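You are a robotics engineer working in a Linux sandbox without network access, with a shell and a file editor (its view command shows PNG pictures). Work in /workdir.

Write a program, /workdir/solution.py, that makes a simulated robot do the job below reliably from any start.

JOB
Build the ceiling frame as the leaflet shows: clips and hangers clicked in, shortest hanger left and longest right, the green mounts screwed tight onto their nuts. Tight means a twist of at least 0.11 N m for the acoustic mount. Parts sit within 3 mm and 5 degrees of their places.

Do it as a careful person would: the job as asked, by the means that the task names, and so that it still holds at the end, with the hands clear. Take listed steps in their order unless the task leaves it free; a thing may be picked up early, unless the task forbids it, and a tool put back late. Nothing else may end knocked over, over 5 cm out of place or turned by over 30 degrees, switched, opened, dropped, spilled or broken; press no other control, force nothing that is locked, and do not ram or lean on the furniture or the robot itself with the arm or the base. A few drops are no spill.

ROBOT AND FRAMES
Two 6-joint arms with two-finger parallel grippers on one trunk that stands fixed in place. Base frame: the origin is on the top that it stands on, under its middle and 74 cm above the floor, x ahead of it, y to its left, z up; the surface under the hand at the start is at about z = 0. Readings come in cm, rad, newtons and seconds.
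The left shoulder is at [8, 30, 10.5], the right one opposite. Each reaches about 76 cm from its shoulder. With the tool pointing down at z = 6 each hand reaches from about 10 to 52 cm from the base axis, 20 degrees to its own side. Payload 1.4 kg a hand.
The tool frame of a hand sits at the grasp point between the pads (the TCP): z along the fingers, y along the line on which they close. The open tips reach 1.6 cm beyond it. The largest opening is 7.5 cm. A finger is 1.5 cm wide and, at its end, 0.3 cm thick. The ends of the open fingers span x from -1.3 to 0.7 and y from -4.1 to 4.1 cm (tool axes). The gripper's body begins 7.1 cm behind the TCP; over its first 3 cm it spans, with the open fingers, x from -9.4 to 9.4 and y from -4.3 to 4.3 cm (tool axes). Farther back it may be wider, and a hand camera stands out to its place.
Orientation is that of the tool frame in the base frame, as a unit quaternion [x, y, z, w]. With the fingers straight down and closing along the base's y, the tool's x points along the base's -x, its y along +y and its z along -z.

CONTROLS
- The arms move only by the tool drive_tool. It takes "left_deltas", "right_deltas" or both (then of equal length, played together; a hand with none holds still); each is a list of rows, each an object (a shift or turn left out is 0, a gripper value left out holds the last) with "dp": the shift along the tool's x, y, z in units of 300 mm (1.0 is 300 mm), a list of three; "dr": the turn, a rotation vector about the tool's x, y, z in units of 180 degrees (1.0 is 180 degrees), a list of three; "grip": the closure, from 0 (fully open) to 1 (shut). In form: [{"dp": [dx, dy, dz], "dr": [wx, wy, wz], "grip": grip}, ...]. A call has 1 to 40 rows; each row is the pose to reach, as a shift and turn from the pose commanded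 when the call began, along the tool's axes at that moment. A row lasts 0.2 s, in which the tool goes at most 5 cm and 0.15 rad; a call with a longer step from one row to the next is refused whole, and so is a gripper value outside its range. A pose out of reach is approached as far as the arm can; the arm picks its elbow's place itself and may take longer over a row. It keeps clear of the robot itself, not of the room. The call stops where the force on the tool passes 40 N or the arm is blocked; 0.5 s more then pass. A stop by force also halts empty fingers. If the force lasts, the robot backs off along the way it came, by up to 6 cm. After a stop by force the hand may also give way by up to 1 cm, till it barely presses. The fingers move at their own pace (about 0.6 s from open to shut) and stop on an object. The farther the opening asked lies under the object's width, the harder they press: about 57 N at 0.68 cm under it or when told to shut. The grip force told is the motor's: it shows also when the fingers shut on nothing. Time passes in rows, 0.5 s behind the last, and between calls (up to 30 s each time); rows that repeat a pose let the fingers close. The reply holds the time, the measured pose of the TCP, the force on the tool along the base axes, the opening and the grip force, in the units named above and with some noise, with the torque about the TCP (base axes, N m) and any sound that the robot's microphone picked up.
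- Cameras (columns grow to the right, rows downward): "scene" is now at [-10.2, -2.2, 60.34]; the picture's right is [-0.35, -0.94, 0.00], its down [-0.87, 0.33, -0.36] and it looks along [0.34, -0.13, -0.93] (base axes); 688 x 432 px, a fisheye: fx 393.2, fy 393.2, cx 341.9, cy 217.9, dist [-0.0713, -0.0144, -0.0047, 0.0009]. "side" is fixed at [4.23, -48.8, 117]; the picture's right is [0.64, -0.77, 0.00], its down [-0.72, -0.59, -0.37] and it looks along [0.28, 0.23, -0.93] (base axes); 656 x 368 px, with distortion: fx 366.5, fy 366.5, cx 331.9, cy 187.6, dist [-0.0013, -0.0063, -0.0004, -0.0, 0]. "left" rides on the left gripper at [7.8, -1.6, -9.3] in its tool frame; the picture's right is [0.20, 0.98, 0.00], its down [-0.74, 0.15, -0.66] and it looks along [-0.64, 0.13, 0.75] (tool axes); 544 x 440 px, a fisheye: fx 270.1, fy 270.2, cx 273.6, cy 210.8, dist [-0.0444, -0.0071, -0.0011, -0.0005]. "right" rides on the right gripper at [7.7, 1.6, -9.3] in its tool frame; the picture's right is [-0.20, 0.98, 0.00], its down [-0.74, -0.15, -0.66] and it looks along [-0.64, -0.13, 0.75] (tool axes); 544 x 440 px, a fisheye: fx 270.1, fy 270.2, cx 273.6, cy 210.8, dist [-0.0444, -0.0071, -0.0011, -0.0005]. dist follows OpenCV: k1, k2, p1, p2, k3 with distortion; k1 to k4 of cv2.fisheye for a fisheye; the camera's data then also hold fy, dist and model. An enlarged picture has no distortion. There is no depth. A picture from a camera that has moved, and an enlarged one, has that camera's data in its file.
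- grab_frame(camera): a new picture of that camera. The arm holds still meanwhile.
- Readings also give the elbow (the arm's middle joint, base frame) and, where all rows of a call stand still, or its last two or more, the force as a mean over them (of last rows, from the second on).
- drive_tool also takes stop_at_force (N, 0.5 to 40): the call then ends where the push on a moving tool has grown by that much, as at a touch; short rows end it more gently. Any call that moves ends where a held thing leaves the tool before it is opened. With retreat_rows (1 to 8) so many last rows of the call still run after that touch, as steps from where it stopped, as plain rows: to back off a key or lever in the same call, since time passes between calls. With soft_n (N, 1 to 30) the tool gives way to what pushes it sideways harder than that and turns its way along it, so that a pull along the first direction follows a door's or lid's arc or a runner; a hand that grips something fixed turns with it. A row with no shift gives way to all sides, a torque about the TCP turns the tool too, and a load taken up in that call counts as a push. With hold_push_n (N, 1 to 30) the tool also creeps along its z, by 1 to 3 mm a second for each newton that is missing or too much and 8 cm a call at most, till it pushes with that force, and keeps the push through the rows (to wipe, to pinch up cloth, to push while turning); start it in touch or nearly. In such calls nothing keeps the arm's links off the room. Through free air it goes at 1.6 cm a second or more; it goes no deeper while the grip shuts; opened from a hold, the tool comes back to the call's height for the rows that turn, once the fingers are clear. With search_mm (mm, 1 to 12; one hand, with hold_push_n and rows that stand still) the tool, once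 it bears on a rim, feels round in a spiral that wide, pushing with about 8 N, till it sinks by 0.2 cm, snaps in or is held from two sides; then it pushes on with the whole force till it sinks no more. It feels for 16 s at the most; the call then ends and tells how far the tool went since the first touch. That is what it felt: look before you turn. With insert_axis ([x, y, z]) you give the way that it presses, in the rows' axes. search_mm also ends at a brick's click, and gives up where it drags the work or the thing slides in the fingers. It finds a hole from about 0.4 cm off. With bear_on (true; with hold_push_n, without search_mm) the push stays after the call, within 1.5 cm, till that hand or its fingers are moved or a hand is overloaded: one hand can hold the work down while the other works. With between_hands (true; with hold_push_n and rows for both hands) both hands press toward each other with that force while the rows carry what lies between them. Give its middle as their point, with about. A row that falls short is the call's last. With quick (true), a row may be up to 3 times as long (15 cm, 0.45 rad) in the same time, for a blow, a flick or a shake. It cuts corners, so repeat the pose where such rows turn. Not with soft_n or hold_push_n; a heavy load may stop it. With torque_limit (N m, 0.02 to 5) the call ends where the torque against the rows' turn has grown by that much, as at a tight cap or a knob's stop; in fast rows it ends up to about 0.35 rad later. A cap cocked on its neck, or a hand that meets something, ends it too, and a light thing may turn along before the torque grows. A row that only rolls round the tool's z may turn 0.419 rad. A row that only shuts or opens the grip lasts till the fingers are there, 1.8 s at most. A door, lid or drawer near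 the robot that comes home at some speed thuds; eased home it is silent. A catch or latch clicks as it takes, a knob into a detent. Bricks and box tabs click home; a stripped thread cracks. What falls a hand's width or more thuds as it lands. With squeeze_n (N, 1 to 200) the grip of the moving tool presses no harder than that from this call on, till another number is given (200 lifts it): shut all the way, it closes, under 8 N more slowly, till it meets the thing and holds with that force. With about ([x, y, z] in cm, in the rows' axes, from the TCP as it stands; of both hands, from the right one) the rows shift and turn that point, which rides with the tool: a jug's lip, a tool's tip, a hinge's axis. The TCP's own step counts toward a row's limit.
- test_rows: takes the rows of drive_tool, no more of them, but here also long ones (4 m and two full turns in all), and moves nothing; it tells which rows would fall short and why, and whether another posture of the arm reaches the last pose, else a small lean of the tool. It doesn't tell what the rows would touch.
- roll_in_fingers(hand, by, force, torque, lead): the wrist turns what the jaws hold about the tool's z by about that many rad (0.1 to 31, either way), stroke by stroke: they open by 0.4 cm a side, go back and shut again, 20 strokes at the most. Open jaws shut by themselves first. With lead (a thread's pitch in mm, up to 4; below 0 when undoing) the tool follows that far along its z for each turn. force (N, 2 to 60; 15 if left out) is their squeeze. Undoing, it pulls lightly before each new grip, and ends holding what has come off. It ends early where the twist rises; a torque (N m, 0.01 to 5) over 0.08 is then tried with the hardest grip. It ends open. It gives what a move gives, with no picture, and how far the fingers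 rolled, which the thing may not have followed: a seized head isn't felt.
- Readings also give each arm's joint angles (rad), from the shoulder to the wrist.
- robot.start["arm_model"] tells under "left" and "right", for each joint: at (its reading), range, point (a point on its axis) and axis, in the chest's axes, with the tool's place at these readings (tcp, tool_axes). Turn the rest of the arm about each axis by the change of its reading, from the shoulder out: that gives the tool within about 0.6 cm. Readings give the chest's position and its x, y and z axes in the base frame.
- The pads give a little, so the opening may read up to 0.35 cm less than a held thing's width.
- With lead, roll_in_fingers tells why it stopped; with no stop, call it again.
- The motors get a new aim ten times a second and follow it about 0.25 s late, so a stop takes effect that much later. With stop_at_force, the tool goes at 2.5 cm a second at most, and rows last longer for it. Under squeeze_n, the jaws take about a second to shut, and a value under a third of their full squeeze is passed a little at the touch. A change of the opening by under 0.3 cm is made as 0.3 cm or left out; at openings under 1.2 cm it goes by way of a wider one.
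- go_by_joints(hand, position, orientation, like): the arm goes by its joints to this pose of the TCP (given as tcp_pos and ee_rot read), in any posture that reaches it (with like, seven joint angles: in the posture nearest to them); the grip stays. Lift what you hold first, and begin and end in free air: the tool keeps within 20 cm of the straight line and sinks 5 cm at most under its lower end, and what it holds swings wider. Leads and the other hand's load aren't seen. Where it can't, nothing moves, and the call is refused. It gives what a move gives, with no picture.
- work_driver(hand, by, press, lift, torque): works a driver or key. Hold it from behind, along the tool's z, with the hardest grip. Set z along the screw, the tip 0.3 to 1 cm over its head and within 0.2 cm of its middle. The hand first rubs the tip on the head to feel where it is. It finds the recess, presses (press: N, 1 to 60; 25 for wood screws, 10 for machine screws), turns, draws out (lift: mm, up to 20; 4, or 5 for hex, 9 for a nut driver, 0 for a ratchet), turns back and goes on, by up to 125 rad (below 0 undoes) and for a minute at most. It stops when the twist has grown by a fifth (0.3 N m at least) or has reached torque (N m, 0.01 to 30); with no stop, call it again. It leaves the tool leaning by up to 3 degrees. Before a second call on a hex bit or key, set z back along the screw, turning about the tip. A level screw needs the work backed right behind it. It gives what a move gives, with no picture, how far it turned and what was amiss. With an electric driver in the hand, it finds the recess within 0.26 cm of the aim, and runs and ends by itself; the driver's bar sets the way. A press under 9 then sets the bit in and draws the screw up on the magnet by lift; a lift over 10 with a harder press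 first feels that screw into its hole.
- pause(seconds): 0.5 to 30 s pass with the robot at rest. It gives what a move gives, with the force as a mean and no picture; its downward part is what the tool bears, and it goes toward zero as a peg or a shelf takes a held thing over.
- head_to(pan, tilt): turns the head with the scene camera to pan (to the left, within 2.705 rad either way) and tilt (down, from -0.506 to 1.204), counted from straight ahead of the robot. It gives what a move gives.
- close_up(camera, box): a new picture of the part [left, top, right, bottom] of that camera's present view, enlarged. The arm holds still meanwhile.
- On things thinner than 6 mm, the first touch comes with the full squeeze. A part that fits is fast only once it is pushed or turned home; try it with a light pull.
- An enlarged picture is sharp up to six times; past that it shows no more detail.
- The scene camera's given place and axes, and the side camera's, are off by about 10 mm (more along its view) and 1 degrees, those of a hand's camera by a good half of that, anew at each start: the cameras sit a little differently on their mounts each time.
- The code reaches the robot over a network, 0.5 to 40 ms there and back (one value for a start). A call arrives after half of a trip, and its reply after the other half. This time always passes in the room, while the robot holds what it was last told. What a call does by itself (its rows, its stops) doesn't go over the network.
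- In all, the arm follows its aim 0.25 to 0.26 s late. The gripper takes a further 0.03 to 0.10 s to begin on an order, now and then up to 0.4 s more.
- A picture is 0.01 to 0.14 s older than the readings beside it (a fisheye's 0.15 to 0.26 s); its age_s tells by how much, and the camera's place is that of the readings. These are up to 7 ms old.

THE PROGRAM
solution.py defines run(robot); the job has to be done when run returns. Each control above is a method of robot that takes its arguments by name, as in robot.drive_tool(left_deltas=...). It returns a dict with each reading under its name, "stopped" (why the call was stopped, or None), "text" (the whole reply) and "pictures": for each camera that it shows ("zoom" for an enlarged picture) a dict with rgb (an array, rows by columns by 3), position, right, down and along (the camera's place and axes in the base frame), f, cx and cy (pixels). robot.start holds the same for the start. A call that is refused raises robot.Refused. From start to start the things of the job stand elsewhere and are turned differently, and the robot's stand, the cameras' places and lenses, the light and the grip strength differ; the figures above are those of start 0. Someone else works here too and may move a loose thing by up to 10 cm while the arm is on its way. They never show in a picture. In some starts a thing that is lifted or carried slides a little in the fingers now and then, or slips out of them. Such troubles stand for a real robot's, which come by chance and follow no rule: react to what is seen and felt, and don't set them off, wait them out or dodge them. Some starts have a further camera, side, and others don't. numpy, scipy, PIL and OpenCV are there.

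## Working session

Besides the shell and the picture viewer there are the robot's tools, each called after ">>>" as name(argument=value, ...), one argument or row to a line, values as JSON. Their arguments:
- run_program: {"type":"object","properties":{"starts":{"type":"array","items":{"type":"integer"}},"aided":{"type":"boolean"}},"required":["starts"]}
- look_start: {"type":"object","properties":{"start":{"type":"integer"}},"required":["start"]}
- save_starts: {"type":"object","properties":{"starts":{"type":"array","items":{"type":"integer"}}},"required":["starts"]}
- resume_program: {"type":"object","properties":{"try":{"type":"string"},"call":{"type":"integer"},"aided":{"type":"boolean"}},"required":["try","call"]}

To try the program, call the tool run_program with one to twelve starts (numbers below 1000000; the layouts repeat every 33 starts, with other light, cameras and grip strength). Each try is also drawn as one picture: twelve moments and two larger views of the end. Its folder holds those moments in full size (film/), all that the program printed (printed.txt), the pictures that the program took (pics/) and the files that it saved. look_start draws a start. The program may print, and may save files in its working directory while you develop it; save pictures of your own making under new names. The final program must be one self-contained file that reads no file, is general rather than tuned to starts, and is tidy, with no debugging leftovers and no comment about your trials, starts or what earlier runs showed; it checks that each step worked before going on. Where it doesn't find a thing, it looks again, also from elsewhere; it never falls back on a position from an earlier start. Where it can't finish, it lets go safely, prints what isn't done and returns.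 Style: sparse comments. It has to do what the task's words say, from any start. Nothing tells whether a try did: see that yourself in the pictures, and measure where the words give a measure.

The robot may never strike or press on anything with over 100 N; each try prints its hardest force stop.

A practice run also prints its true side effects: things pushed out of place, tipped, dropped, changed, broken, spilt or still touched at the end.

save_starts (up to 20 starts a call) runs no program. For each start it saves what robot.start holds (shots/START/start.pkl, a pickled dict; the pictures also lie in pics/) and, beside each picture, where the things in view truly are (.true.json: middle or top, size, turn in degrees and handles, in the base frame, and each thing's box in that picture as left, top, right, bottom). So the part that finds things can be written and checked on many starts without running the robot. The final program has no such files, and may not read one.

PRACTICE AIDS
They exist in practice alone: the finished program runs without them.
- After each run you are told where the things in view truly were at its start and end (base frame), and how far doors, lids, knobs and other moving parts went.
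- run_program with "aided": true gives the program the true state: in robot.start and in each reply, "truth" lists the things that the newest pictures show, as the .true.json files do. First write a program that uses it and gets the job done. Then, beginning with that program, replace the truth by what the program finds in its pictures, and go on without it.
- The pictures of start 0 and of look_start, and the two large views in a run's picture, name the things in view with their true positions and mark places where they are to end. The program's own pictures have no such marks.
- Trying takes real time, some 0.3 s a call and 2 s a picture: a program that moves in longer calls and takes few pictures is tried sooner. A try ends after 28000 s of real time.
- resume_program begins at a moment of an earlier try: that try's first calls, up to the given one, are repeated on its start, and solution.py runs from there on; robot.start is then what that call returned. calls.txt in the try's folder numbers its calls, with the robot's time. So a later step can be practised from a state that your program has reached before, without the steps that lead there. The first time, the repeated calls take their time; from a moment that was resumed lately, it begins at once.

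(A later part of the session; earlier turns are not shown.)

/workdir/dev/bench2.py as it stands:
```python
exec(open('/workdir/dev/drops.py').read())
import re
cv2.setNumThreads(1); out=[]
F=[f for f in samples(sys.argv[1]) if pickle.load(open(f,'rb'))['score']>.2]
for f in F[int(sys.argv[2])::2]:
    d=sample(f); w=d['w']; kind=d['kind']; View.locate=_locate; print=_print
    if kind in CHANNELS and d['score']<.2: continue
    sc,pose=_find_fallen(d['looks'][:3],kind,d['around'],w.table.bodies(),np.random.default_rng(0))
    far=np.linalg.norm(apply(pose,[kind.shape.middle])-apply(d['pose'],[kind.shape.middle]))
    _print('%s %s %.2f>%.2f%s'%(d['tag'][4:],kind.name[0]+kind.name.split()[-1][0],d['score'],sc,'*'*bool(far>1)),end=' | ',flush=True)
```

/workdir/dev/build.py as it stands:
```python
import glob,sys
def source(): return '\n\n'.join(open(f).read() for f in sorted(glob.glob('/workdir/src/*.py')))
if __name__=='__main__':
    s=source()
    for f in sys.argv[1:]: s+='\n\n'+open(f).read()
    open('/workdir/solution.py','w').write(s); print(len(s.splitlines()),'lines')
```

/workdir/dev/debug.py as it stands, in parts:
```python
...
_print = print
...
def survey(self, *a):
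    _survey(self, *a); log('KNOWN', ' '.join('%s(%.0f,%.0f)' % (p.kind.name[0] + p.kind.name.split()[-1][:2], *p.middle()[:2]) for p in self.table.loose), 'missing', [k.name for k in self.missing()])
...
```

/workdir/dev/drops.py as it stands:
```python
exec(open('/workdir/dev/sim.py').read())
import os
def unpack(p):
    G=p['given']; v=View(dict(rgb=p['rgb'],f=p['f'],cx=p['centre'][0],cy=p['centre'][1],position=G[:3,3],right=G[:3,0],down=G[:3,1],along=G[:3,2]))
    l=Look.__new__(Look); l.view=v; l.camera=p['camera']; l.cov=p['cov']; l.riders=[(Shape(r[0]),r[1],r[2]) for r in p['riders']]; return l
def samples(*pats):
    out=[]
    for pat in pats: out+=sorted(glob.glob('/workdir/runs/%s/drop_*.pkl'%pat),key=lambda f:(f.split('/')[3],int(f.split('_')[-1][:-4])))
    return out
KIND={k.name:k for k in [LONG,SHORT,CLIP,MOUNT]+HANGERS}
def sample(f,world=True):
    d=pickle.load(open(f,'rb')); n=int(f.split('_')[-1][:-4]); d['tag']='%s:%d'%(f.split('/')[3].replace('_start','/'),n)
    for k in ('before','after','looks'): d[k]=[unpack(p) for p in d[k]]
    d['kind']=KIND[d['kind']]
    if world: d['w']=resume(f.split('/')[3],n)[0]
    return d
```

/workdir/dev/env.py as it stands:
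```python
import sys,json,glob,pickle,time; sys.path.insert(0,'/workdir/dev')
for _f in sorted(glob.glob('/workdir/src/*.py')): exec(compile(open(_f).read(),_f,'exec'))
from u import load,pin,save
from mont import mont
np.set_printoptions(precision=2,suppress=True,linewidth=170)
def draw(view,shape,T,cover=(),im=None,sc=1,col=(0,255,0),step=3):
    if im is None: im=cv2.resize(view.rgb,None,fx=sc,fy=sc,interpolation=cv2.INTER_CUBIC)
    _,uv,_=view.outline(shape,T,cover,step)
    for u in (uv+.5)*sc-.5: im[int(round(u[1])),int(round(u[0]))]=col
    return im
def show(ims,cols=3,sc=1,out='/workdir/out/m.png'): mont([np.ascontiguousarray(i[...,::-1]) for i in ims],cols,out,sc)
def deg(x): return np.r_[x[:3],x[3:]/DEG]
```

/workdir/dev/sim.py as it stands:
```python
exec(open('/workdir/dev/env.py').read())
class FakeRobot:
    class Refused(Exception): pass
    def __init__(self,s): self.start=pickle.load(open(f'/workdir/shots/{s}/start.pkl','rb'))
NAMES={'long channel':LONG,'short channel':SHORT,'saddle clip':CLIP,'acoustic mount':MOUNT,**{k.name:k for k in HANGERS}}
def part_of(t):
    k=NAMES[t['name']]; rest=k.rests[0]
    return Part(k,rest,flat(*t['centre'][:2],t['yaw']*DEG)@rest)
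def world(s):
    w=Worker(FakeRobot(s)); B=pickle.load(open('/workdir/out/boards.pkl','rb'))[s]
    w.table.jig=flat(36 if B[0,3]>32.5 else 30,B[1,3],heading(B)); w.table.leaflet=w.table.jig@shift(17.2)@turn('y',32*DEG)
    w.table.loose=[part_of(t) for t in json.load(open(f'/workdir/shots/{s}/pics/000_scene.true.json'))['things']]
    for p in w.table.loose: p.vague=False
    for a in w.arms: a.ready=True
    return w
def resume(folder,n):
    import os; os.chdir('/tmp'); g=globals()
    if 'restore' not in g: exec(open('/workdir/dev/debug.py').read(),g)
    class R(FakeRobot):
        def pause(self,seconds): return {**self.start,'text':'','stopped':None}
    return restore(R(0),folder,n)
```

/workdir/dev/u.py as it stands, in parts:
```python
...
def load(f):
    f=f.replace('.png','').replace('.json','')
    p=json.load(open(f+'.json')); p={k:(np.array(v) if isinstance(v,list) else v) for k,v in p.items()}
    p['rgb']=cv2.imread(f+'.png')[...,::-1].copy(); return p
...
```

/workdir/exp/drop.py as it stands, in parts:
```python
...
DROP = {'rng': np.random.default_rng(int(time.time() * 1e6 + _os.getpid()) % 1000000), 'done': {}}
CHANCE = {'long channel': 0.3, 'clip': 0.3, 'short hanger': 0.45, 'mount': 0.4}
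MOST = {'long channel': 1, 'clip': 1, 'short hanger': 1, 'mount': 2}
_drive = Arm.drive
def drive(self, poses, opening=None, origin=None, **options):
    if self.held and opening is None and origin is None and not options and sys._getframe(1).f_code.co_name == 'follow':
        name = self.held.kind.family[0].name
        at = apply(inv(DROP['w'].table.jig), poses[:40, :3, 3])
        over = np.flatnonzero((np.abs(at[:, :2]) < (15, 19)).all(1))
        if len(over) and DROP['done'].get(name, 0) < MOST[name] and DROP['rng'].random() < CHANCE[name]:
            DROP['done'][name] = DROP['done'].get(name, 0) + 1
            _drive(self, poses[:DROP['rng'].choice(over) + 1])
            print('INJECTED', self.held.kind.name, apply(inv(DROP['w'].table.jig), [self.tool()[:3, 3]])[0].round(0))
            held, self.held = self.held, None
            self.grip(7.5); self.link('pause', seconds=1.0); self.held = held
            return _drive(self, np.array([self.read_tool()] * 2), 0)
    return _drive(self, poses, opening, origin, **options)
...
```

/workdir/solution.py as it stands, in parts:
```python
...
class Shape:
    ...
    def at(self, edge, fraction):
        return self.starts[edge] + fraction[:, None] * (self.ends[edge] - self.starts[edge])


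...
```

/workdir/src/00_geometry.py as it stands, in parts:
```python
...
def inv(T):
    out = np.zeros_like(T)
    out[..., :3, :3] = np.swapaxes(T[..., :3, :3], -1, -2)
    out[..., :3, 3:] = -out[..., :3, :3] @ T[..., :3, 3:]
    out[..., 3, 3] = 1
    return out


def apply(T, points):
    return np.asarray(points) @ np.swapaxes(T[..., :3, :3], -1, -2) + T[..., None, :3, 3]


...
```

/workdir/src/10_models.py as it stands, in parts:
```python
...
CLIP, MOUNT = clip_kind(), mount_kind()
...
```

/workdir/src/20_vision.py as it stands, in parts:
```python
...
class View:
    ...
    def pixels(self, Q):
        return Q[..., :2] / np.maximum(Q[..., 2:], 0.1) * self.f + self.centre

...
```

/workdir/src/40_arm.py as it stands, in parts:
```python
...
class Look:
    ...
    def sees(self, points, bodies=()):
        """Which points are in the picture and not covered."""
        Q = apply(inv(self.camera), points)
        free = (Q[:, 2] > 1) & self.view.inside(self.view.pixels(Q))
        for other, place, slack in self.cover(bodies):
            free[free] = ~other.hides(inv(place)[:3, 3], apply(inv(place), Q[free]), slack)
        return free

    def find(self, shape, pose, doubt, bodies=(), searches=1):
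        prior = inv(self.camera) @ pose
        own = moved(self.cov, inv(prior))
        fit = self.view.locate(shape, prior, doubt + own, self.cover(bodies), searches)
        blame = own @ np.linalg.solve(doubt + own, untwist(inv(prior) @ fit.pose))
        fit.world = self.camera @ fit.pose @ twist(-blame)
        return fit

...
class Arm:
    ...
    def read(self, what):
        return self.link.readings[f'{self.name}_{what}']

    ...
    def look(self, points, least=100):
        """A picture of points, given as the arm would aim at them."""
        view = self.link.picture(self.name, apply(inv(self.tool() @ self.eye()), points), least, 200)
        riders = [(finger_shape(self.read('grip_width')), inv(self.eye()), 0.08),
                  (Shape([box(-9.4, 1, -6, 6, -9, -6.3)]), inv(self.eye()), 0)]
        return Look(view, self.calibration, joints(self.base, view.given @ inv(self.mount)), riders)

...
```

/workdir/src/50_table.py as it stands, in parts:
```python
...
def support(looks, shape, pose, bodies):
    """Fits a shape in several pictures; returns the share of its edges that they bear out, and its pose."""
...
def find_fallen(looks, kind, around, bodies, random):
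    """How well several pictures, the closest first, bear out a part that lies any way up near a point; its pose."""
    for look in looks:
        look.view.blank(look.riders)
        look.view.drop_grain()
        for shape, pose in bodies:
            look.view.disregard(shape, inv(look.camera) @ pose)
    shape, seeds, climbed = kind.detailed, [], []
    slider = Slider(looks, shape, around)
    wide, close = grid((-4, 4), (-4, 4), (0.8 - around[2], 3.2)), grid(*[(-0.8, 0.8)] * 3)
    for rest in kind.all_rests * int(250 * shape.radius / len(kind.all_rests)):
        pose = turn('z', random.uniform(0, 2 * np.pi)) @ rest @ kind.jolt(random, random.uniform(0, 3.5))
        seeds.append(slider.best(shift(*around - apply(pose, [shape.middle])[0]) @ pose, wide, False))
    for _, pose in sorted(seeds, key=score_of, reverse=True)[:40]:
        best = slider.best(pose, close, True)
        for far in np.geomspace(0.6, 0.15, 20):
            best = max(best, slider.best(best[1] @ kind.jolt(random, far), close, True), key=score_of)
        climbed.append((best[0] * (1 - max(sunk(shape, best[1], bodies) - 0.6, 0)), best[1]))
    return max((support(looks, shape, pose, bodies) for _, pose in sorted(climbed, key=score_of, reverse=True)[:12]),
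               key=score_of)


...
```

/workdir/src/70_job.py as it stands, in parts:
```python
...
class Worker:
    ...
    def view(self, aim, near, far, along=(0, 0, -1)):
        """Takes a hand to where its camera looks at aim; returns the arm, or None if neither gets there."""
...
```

View /workdir/out/m.png

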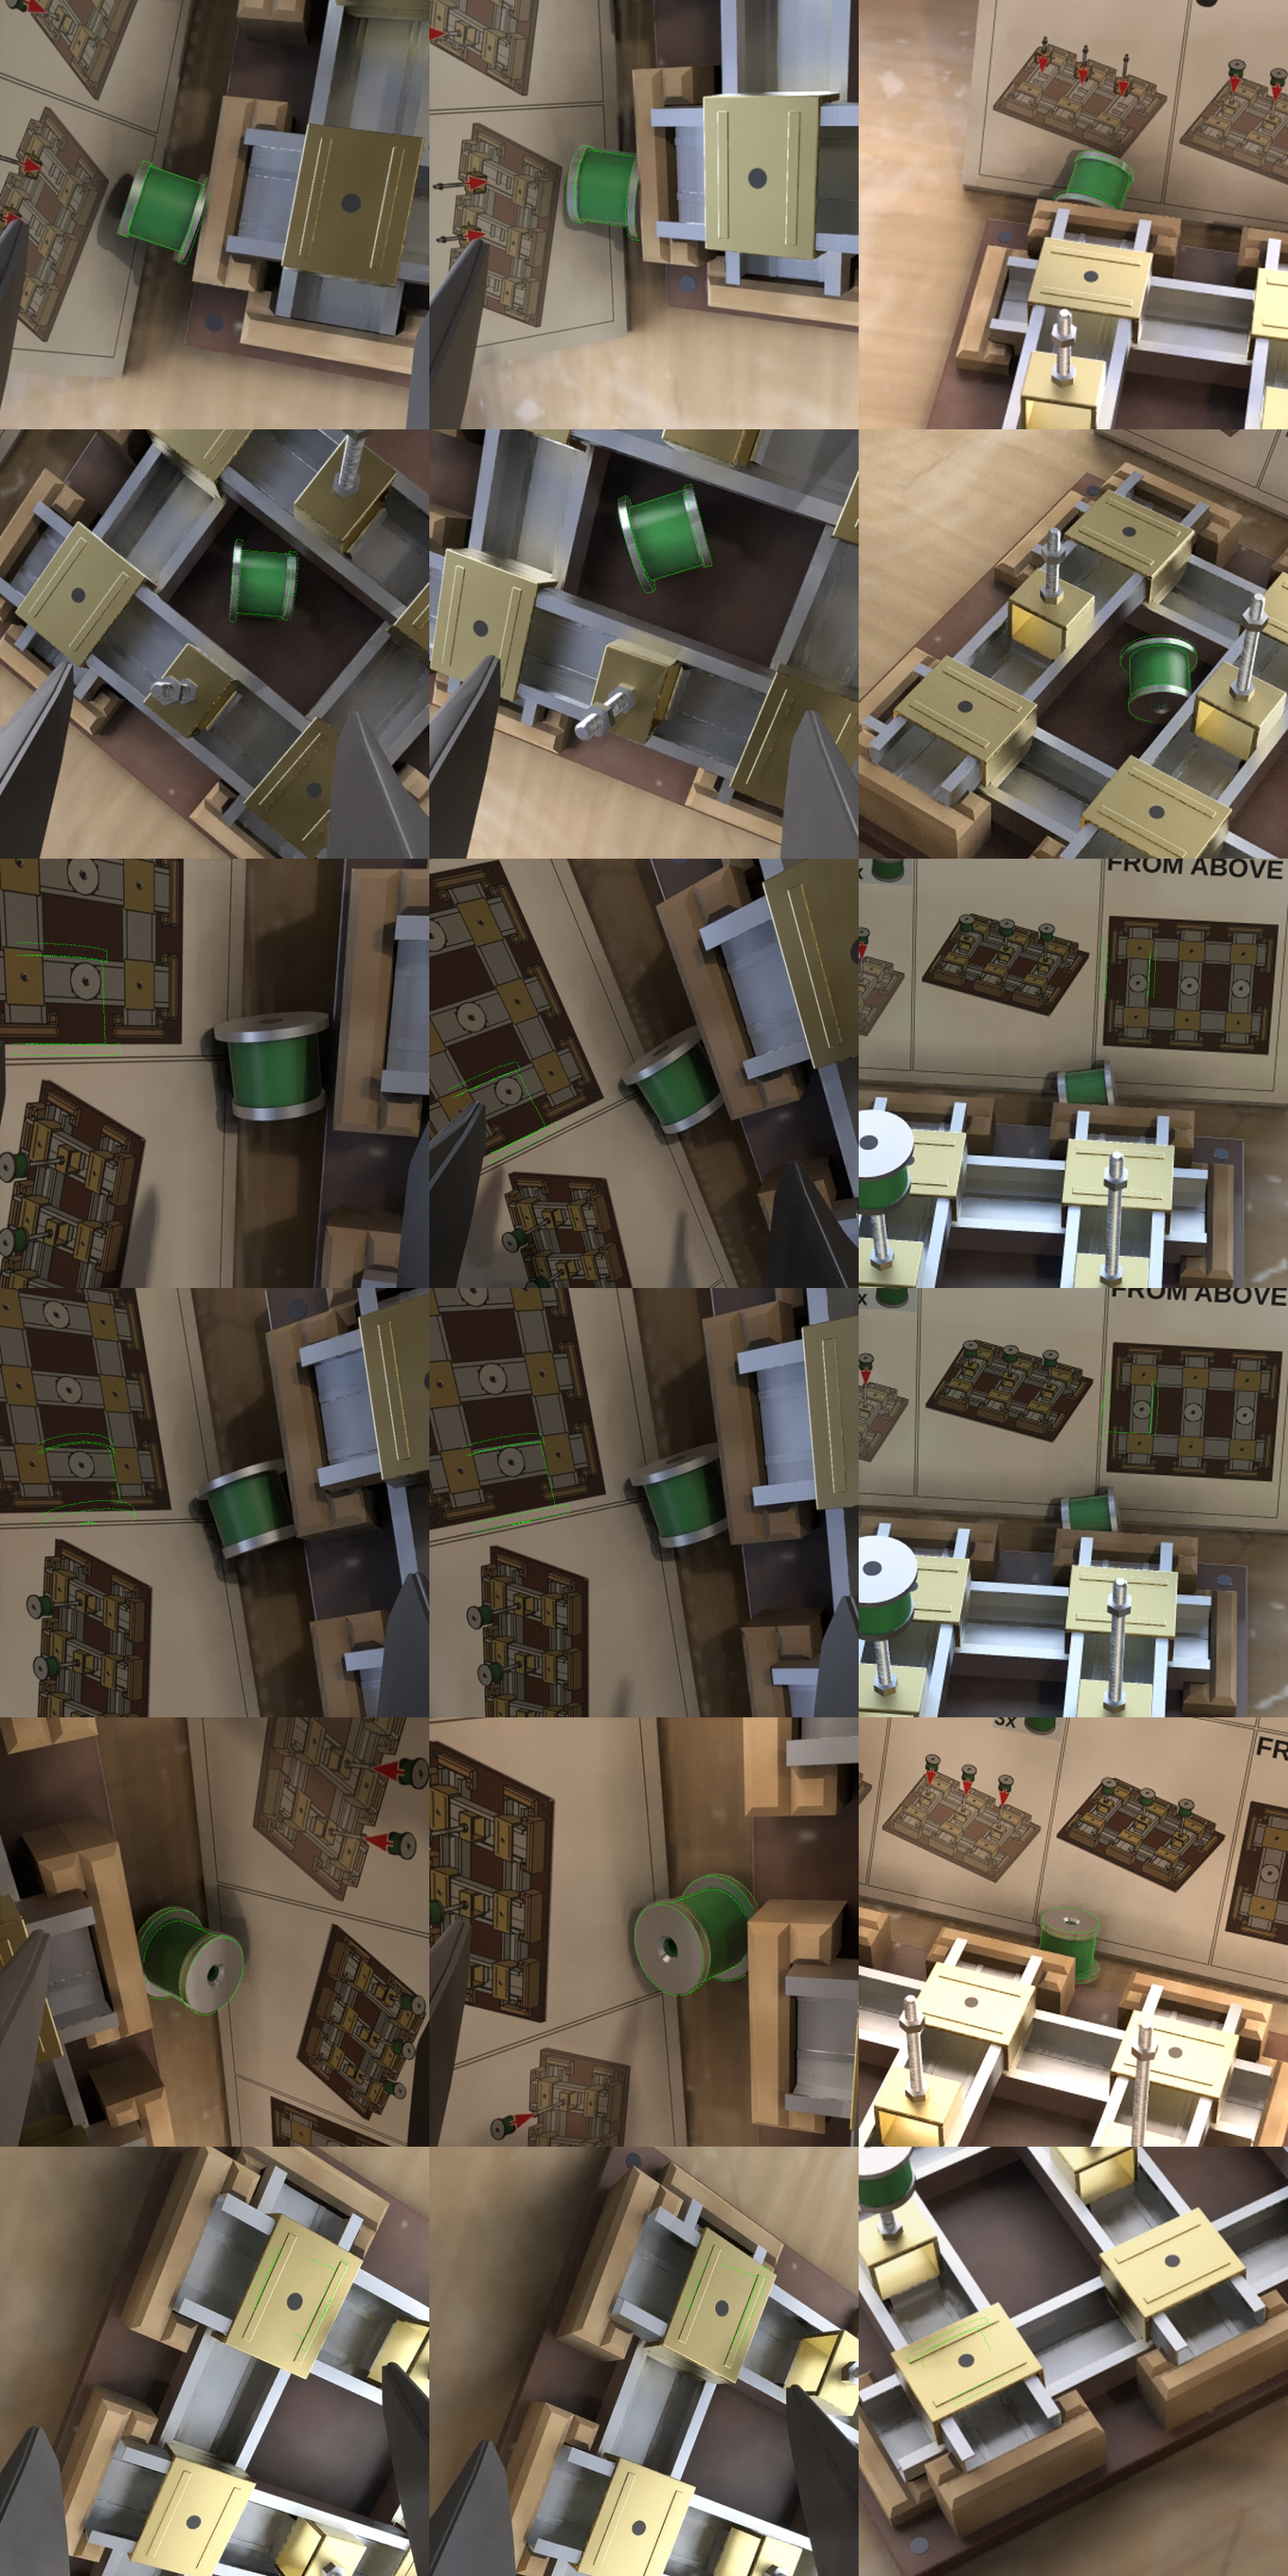

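```bash
cd /workdir && python3 - <<'E'
import sys; sys.path.insert(0,'dev'); from ed import sub
sub('40','''    def find(self, shape, pose, doubt''','''    def greenness(self, points, bodies):
        """The share of green in the picture within about a cm of each point."""
        red, green, blue = np.moveaxis(self.view.log, 2, 0)
        Q, seen, share = apply(inv(self.camera), points), self.sees(points, bodies), np.zeros(len(points))
        u, v = self.view.pixels(Q[seen]).astype(int).T
        share[seen] = cv2.blur(np.float32(green - np.maximum(red, blue) > 0.15),
                               (int(3 * self.view.f / Q[:, 2].mean()),) * 2)[v, u]
        return share

    def find(self, shape, pose, doubt''')
sub('50','''    for rest in kind.all_rests * int(''','''    green = np.mean([look.greenness(around + wide, bodies) for look in looks], 0) * (kind is MOUNT)
    wide = wide[green >= 0.4 * green.max()]
    for rest in kind.all_rests * int(''')
sub('50','''    return max((support(looks, shape, pose, bodies) for _, pose in sorted(climbed, key=score_of, reverse=True)[:12]),
               key=score_of)''','''    poses = [pose for _, pose in sorted(climbed, key=score_of, reverse=True)[:12]]
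    score, pose = max((support(looks, shape, pose, bodies) for pose in poses), key=score_of)
    return score * (0.6 + min(3 * green.max(), 0.9) if kind is MOUNT else 1), pose''')
s=open('dev/bench2.py').read()
s=s.replace("if pickle.load(open(f,'rb'))['score']>.2]","if (d:=pickle.load(open(f,'rb')))['score']>.16 and d['kind']=='mount']")
open('dev/bench3.py','w').write(s)
E
(timeout 560 python3 dev/bench3.py '045*' 1 > /tmp/b1.txt 2>&1 &) ; timeout 565 python3 dev/bench3.py '045*' 0; echo; sleep 8; cat /tmp/b1.txt
```

```text
27:1009 mm 0.36>0.50 | 27:1110 mm 0.38>0.52 | 27:1199 mm 0.32>0.42 | 27:1328 mm 0.18>0.38* | 27:1386 mm 0.18>0.04* | 28:1233 mm 0.20>0.06* | 28:1291 mm 0.20>0.12* | 28:1315 mm 0.17>0.10* | 28:1379 mm 0.20>0.11 | 28:1395 mm 0.21>0.33* | 30:1090 mm 0.53>0.45 | 30:1413 mm 0.47>0.65 | 35:1110 mm 0.25>0.39 | 35:1128 mm 0.17>0.29* | 35:1182 mm 0.18>0.11 | 35:1588 mm 0.32>0.47 | 36:1331 mm 0.19>0.03* | 36:1364 mm 0.51>0.73 | 45:1218 mm 0.31>0.41 | 45:1306 mm 0.16>0.04* | 45:1379 mm 0.17>0.03* | 45:1407 mm 0.59>0.37 | 52:1285 mm 0.16>0.10 | 52:1374 mm 0.16>0.03* | 52:1483 mm 0.16>0.05* | 52:1678 mm 0.17>0.11 | 52:1771 mm 0.17>0.02* | 52:1795 mm 0.20>0.12 | 52:1838 mm 0.20>0.02* | 52:1905 mm 0.17>0.09 | 52:2122 mm 0.19>0.09 | 52:2206 mm 0.17>0.05* | 52:2257 mm 0.16>0.10 | 77:1242 mm 0.18>0.09* | 77:1278 mm 0.47>0.68 | 77:1507 mm 0.42>0.36 | 
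27:1042 mm 0.34>0.47 | 27:1191 mm 0.33>0.46 | 27:1287 mm 0.17>0.26 | 27:1362 mm 0.34>0.49 | 28:1145 mm 0.25>0.54* | 28:1267 mm 0.23>0.44* | 28:1307 mm 0.17>0.10 | 28:1351 mm 0.16>0.49* | 28:1387 mm 0.19>0.13 | 28:1403 mm 0.17>0.10 | 30:1139 mm 0.33>0.47 | 35:1033 mm 0.19>0.33 | 35:1118 mm 0.16>0.08 | 35:1158 mm 0.29>0.36 | 35:1493 mm 0.20>0.07* | 35:1631 mm 0.51>0.74 | 36:1339 mm 0.56>0.79 | 45:1194 mm 0.17>0.42* | 45:1270 mm 0.48>0.71 | 45:1330 mm 0.18>0.06* | 45:1395 mm 0.18>0.04* | 52:1172 mm 0.48>0.68 | 52:1347 mm 0.17>0.10 | 52:1387 mm 0.25>0.15 | 52:1630 mm 0.18>0.11 | 52:1730 mm 0.16>0.09 | 52:1779 mm 0.23>0.12 | 52:1811 mm 0.19>0.07* | 52:1858 mm 0.17>0.10* | 52:2032 mm 0.18>0.12 | 52:2135 mm 0.19>0.10* | 52:2238 mm 0.20>0.12 | 64:1084 mm 0.29>0.33 | 77:1250 mm 0.32>0.41 | 77:1319 mm 0.37>0.50 | 
```

```bash
cd /workdir && python3 - <<'E'
import sys; sys.path.insert(0,'dev'); from ed import sub
sub('50','(0.6 + min(3 * green.max(), 0.9) if','(0.75 + min(2.5 * green.max(), 0.75) if')
sub('40','"""The share of green in the picture within about a cm of each point."""','"""The share of green in a 3 cm square of the picture round each point."""')
s=open('exp/drop.py').read()
s=s.replace("CHANCE = {'long channel': 0.3, 'clip': 0.3, 'short hanger': 0.45, 'mount': 0.4}","CHANCE = {'long channel': 0.1, 'clip': 0.13, 'short hanger': 0.16, 'mount': 0.2}").replace("'mount': 2}","'mount': 1}")
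s=s.replace("over = np.flatnonzero((np.abs(at[:, :2]) < (15, 19)).all(1))","over = np.arange(len(at))")
open('exp/drop.py','w').write(s)
E
python3 dev/build.py dev/debug.py exp/drop.py && python3 -c "
import ast;ast.parse(open('/workdir/solution.py').read())" && cat > /tmp/t.py <<'E'
exec(open('/workdir/dev/sim.py').read())
w=resume('045_start52',1209)[0]; calls=[]
for n in ('search_by_change','search_by_hand','search_by_head','search_by_clutter'): setattr(w,n,lambda h,n=n:calls.append(n[10:14]))
p=w.table.loose[0]; w.table.loose=[]; w.survey(p); _print(calls[:20],len(calls))
E
python3 /tmp/t.py
```

```text
2337 lines
['chan', 'hand', 'clut', 'hand', 'clut', 'hand', 'clut', 'head', 'clut', 'hand', 'clut', 'hand', 'clut', 'hand', 'clut', 'hand', 'clut', 'hand', 'chan', 'hand'] 54
```

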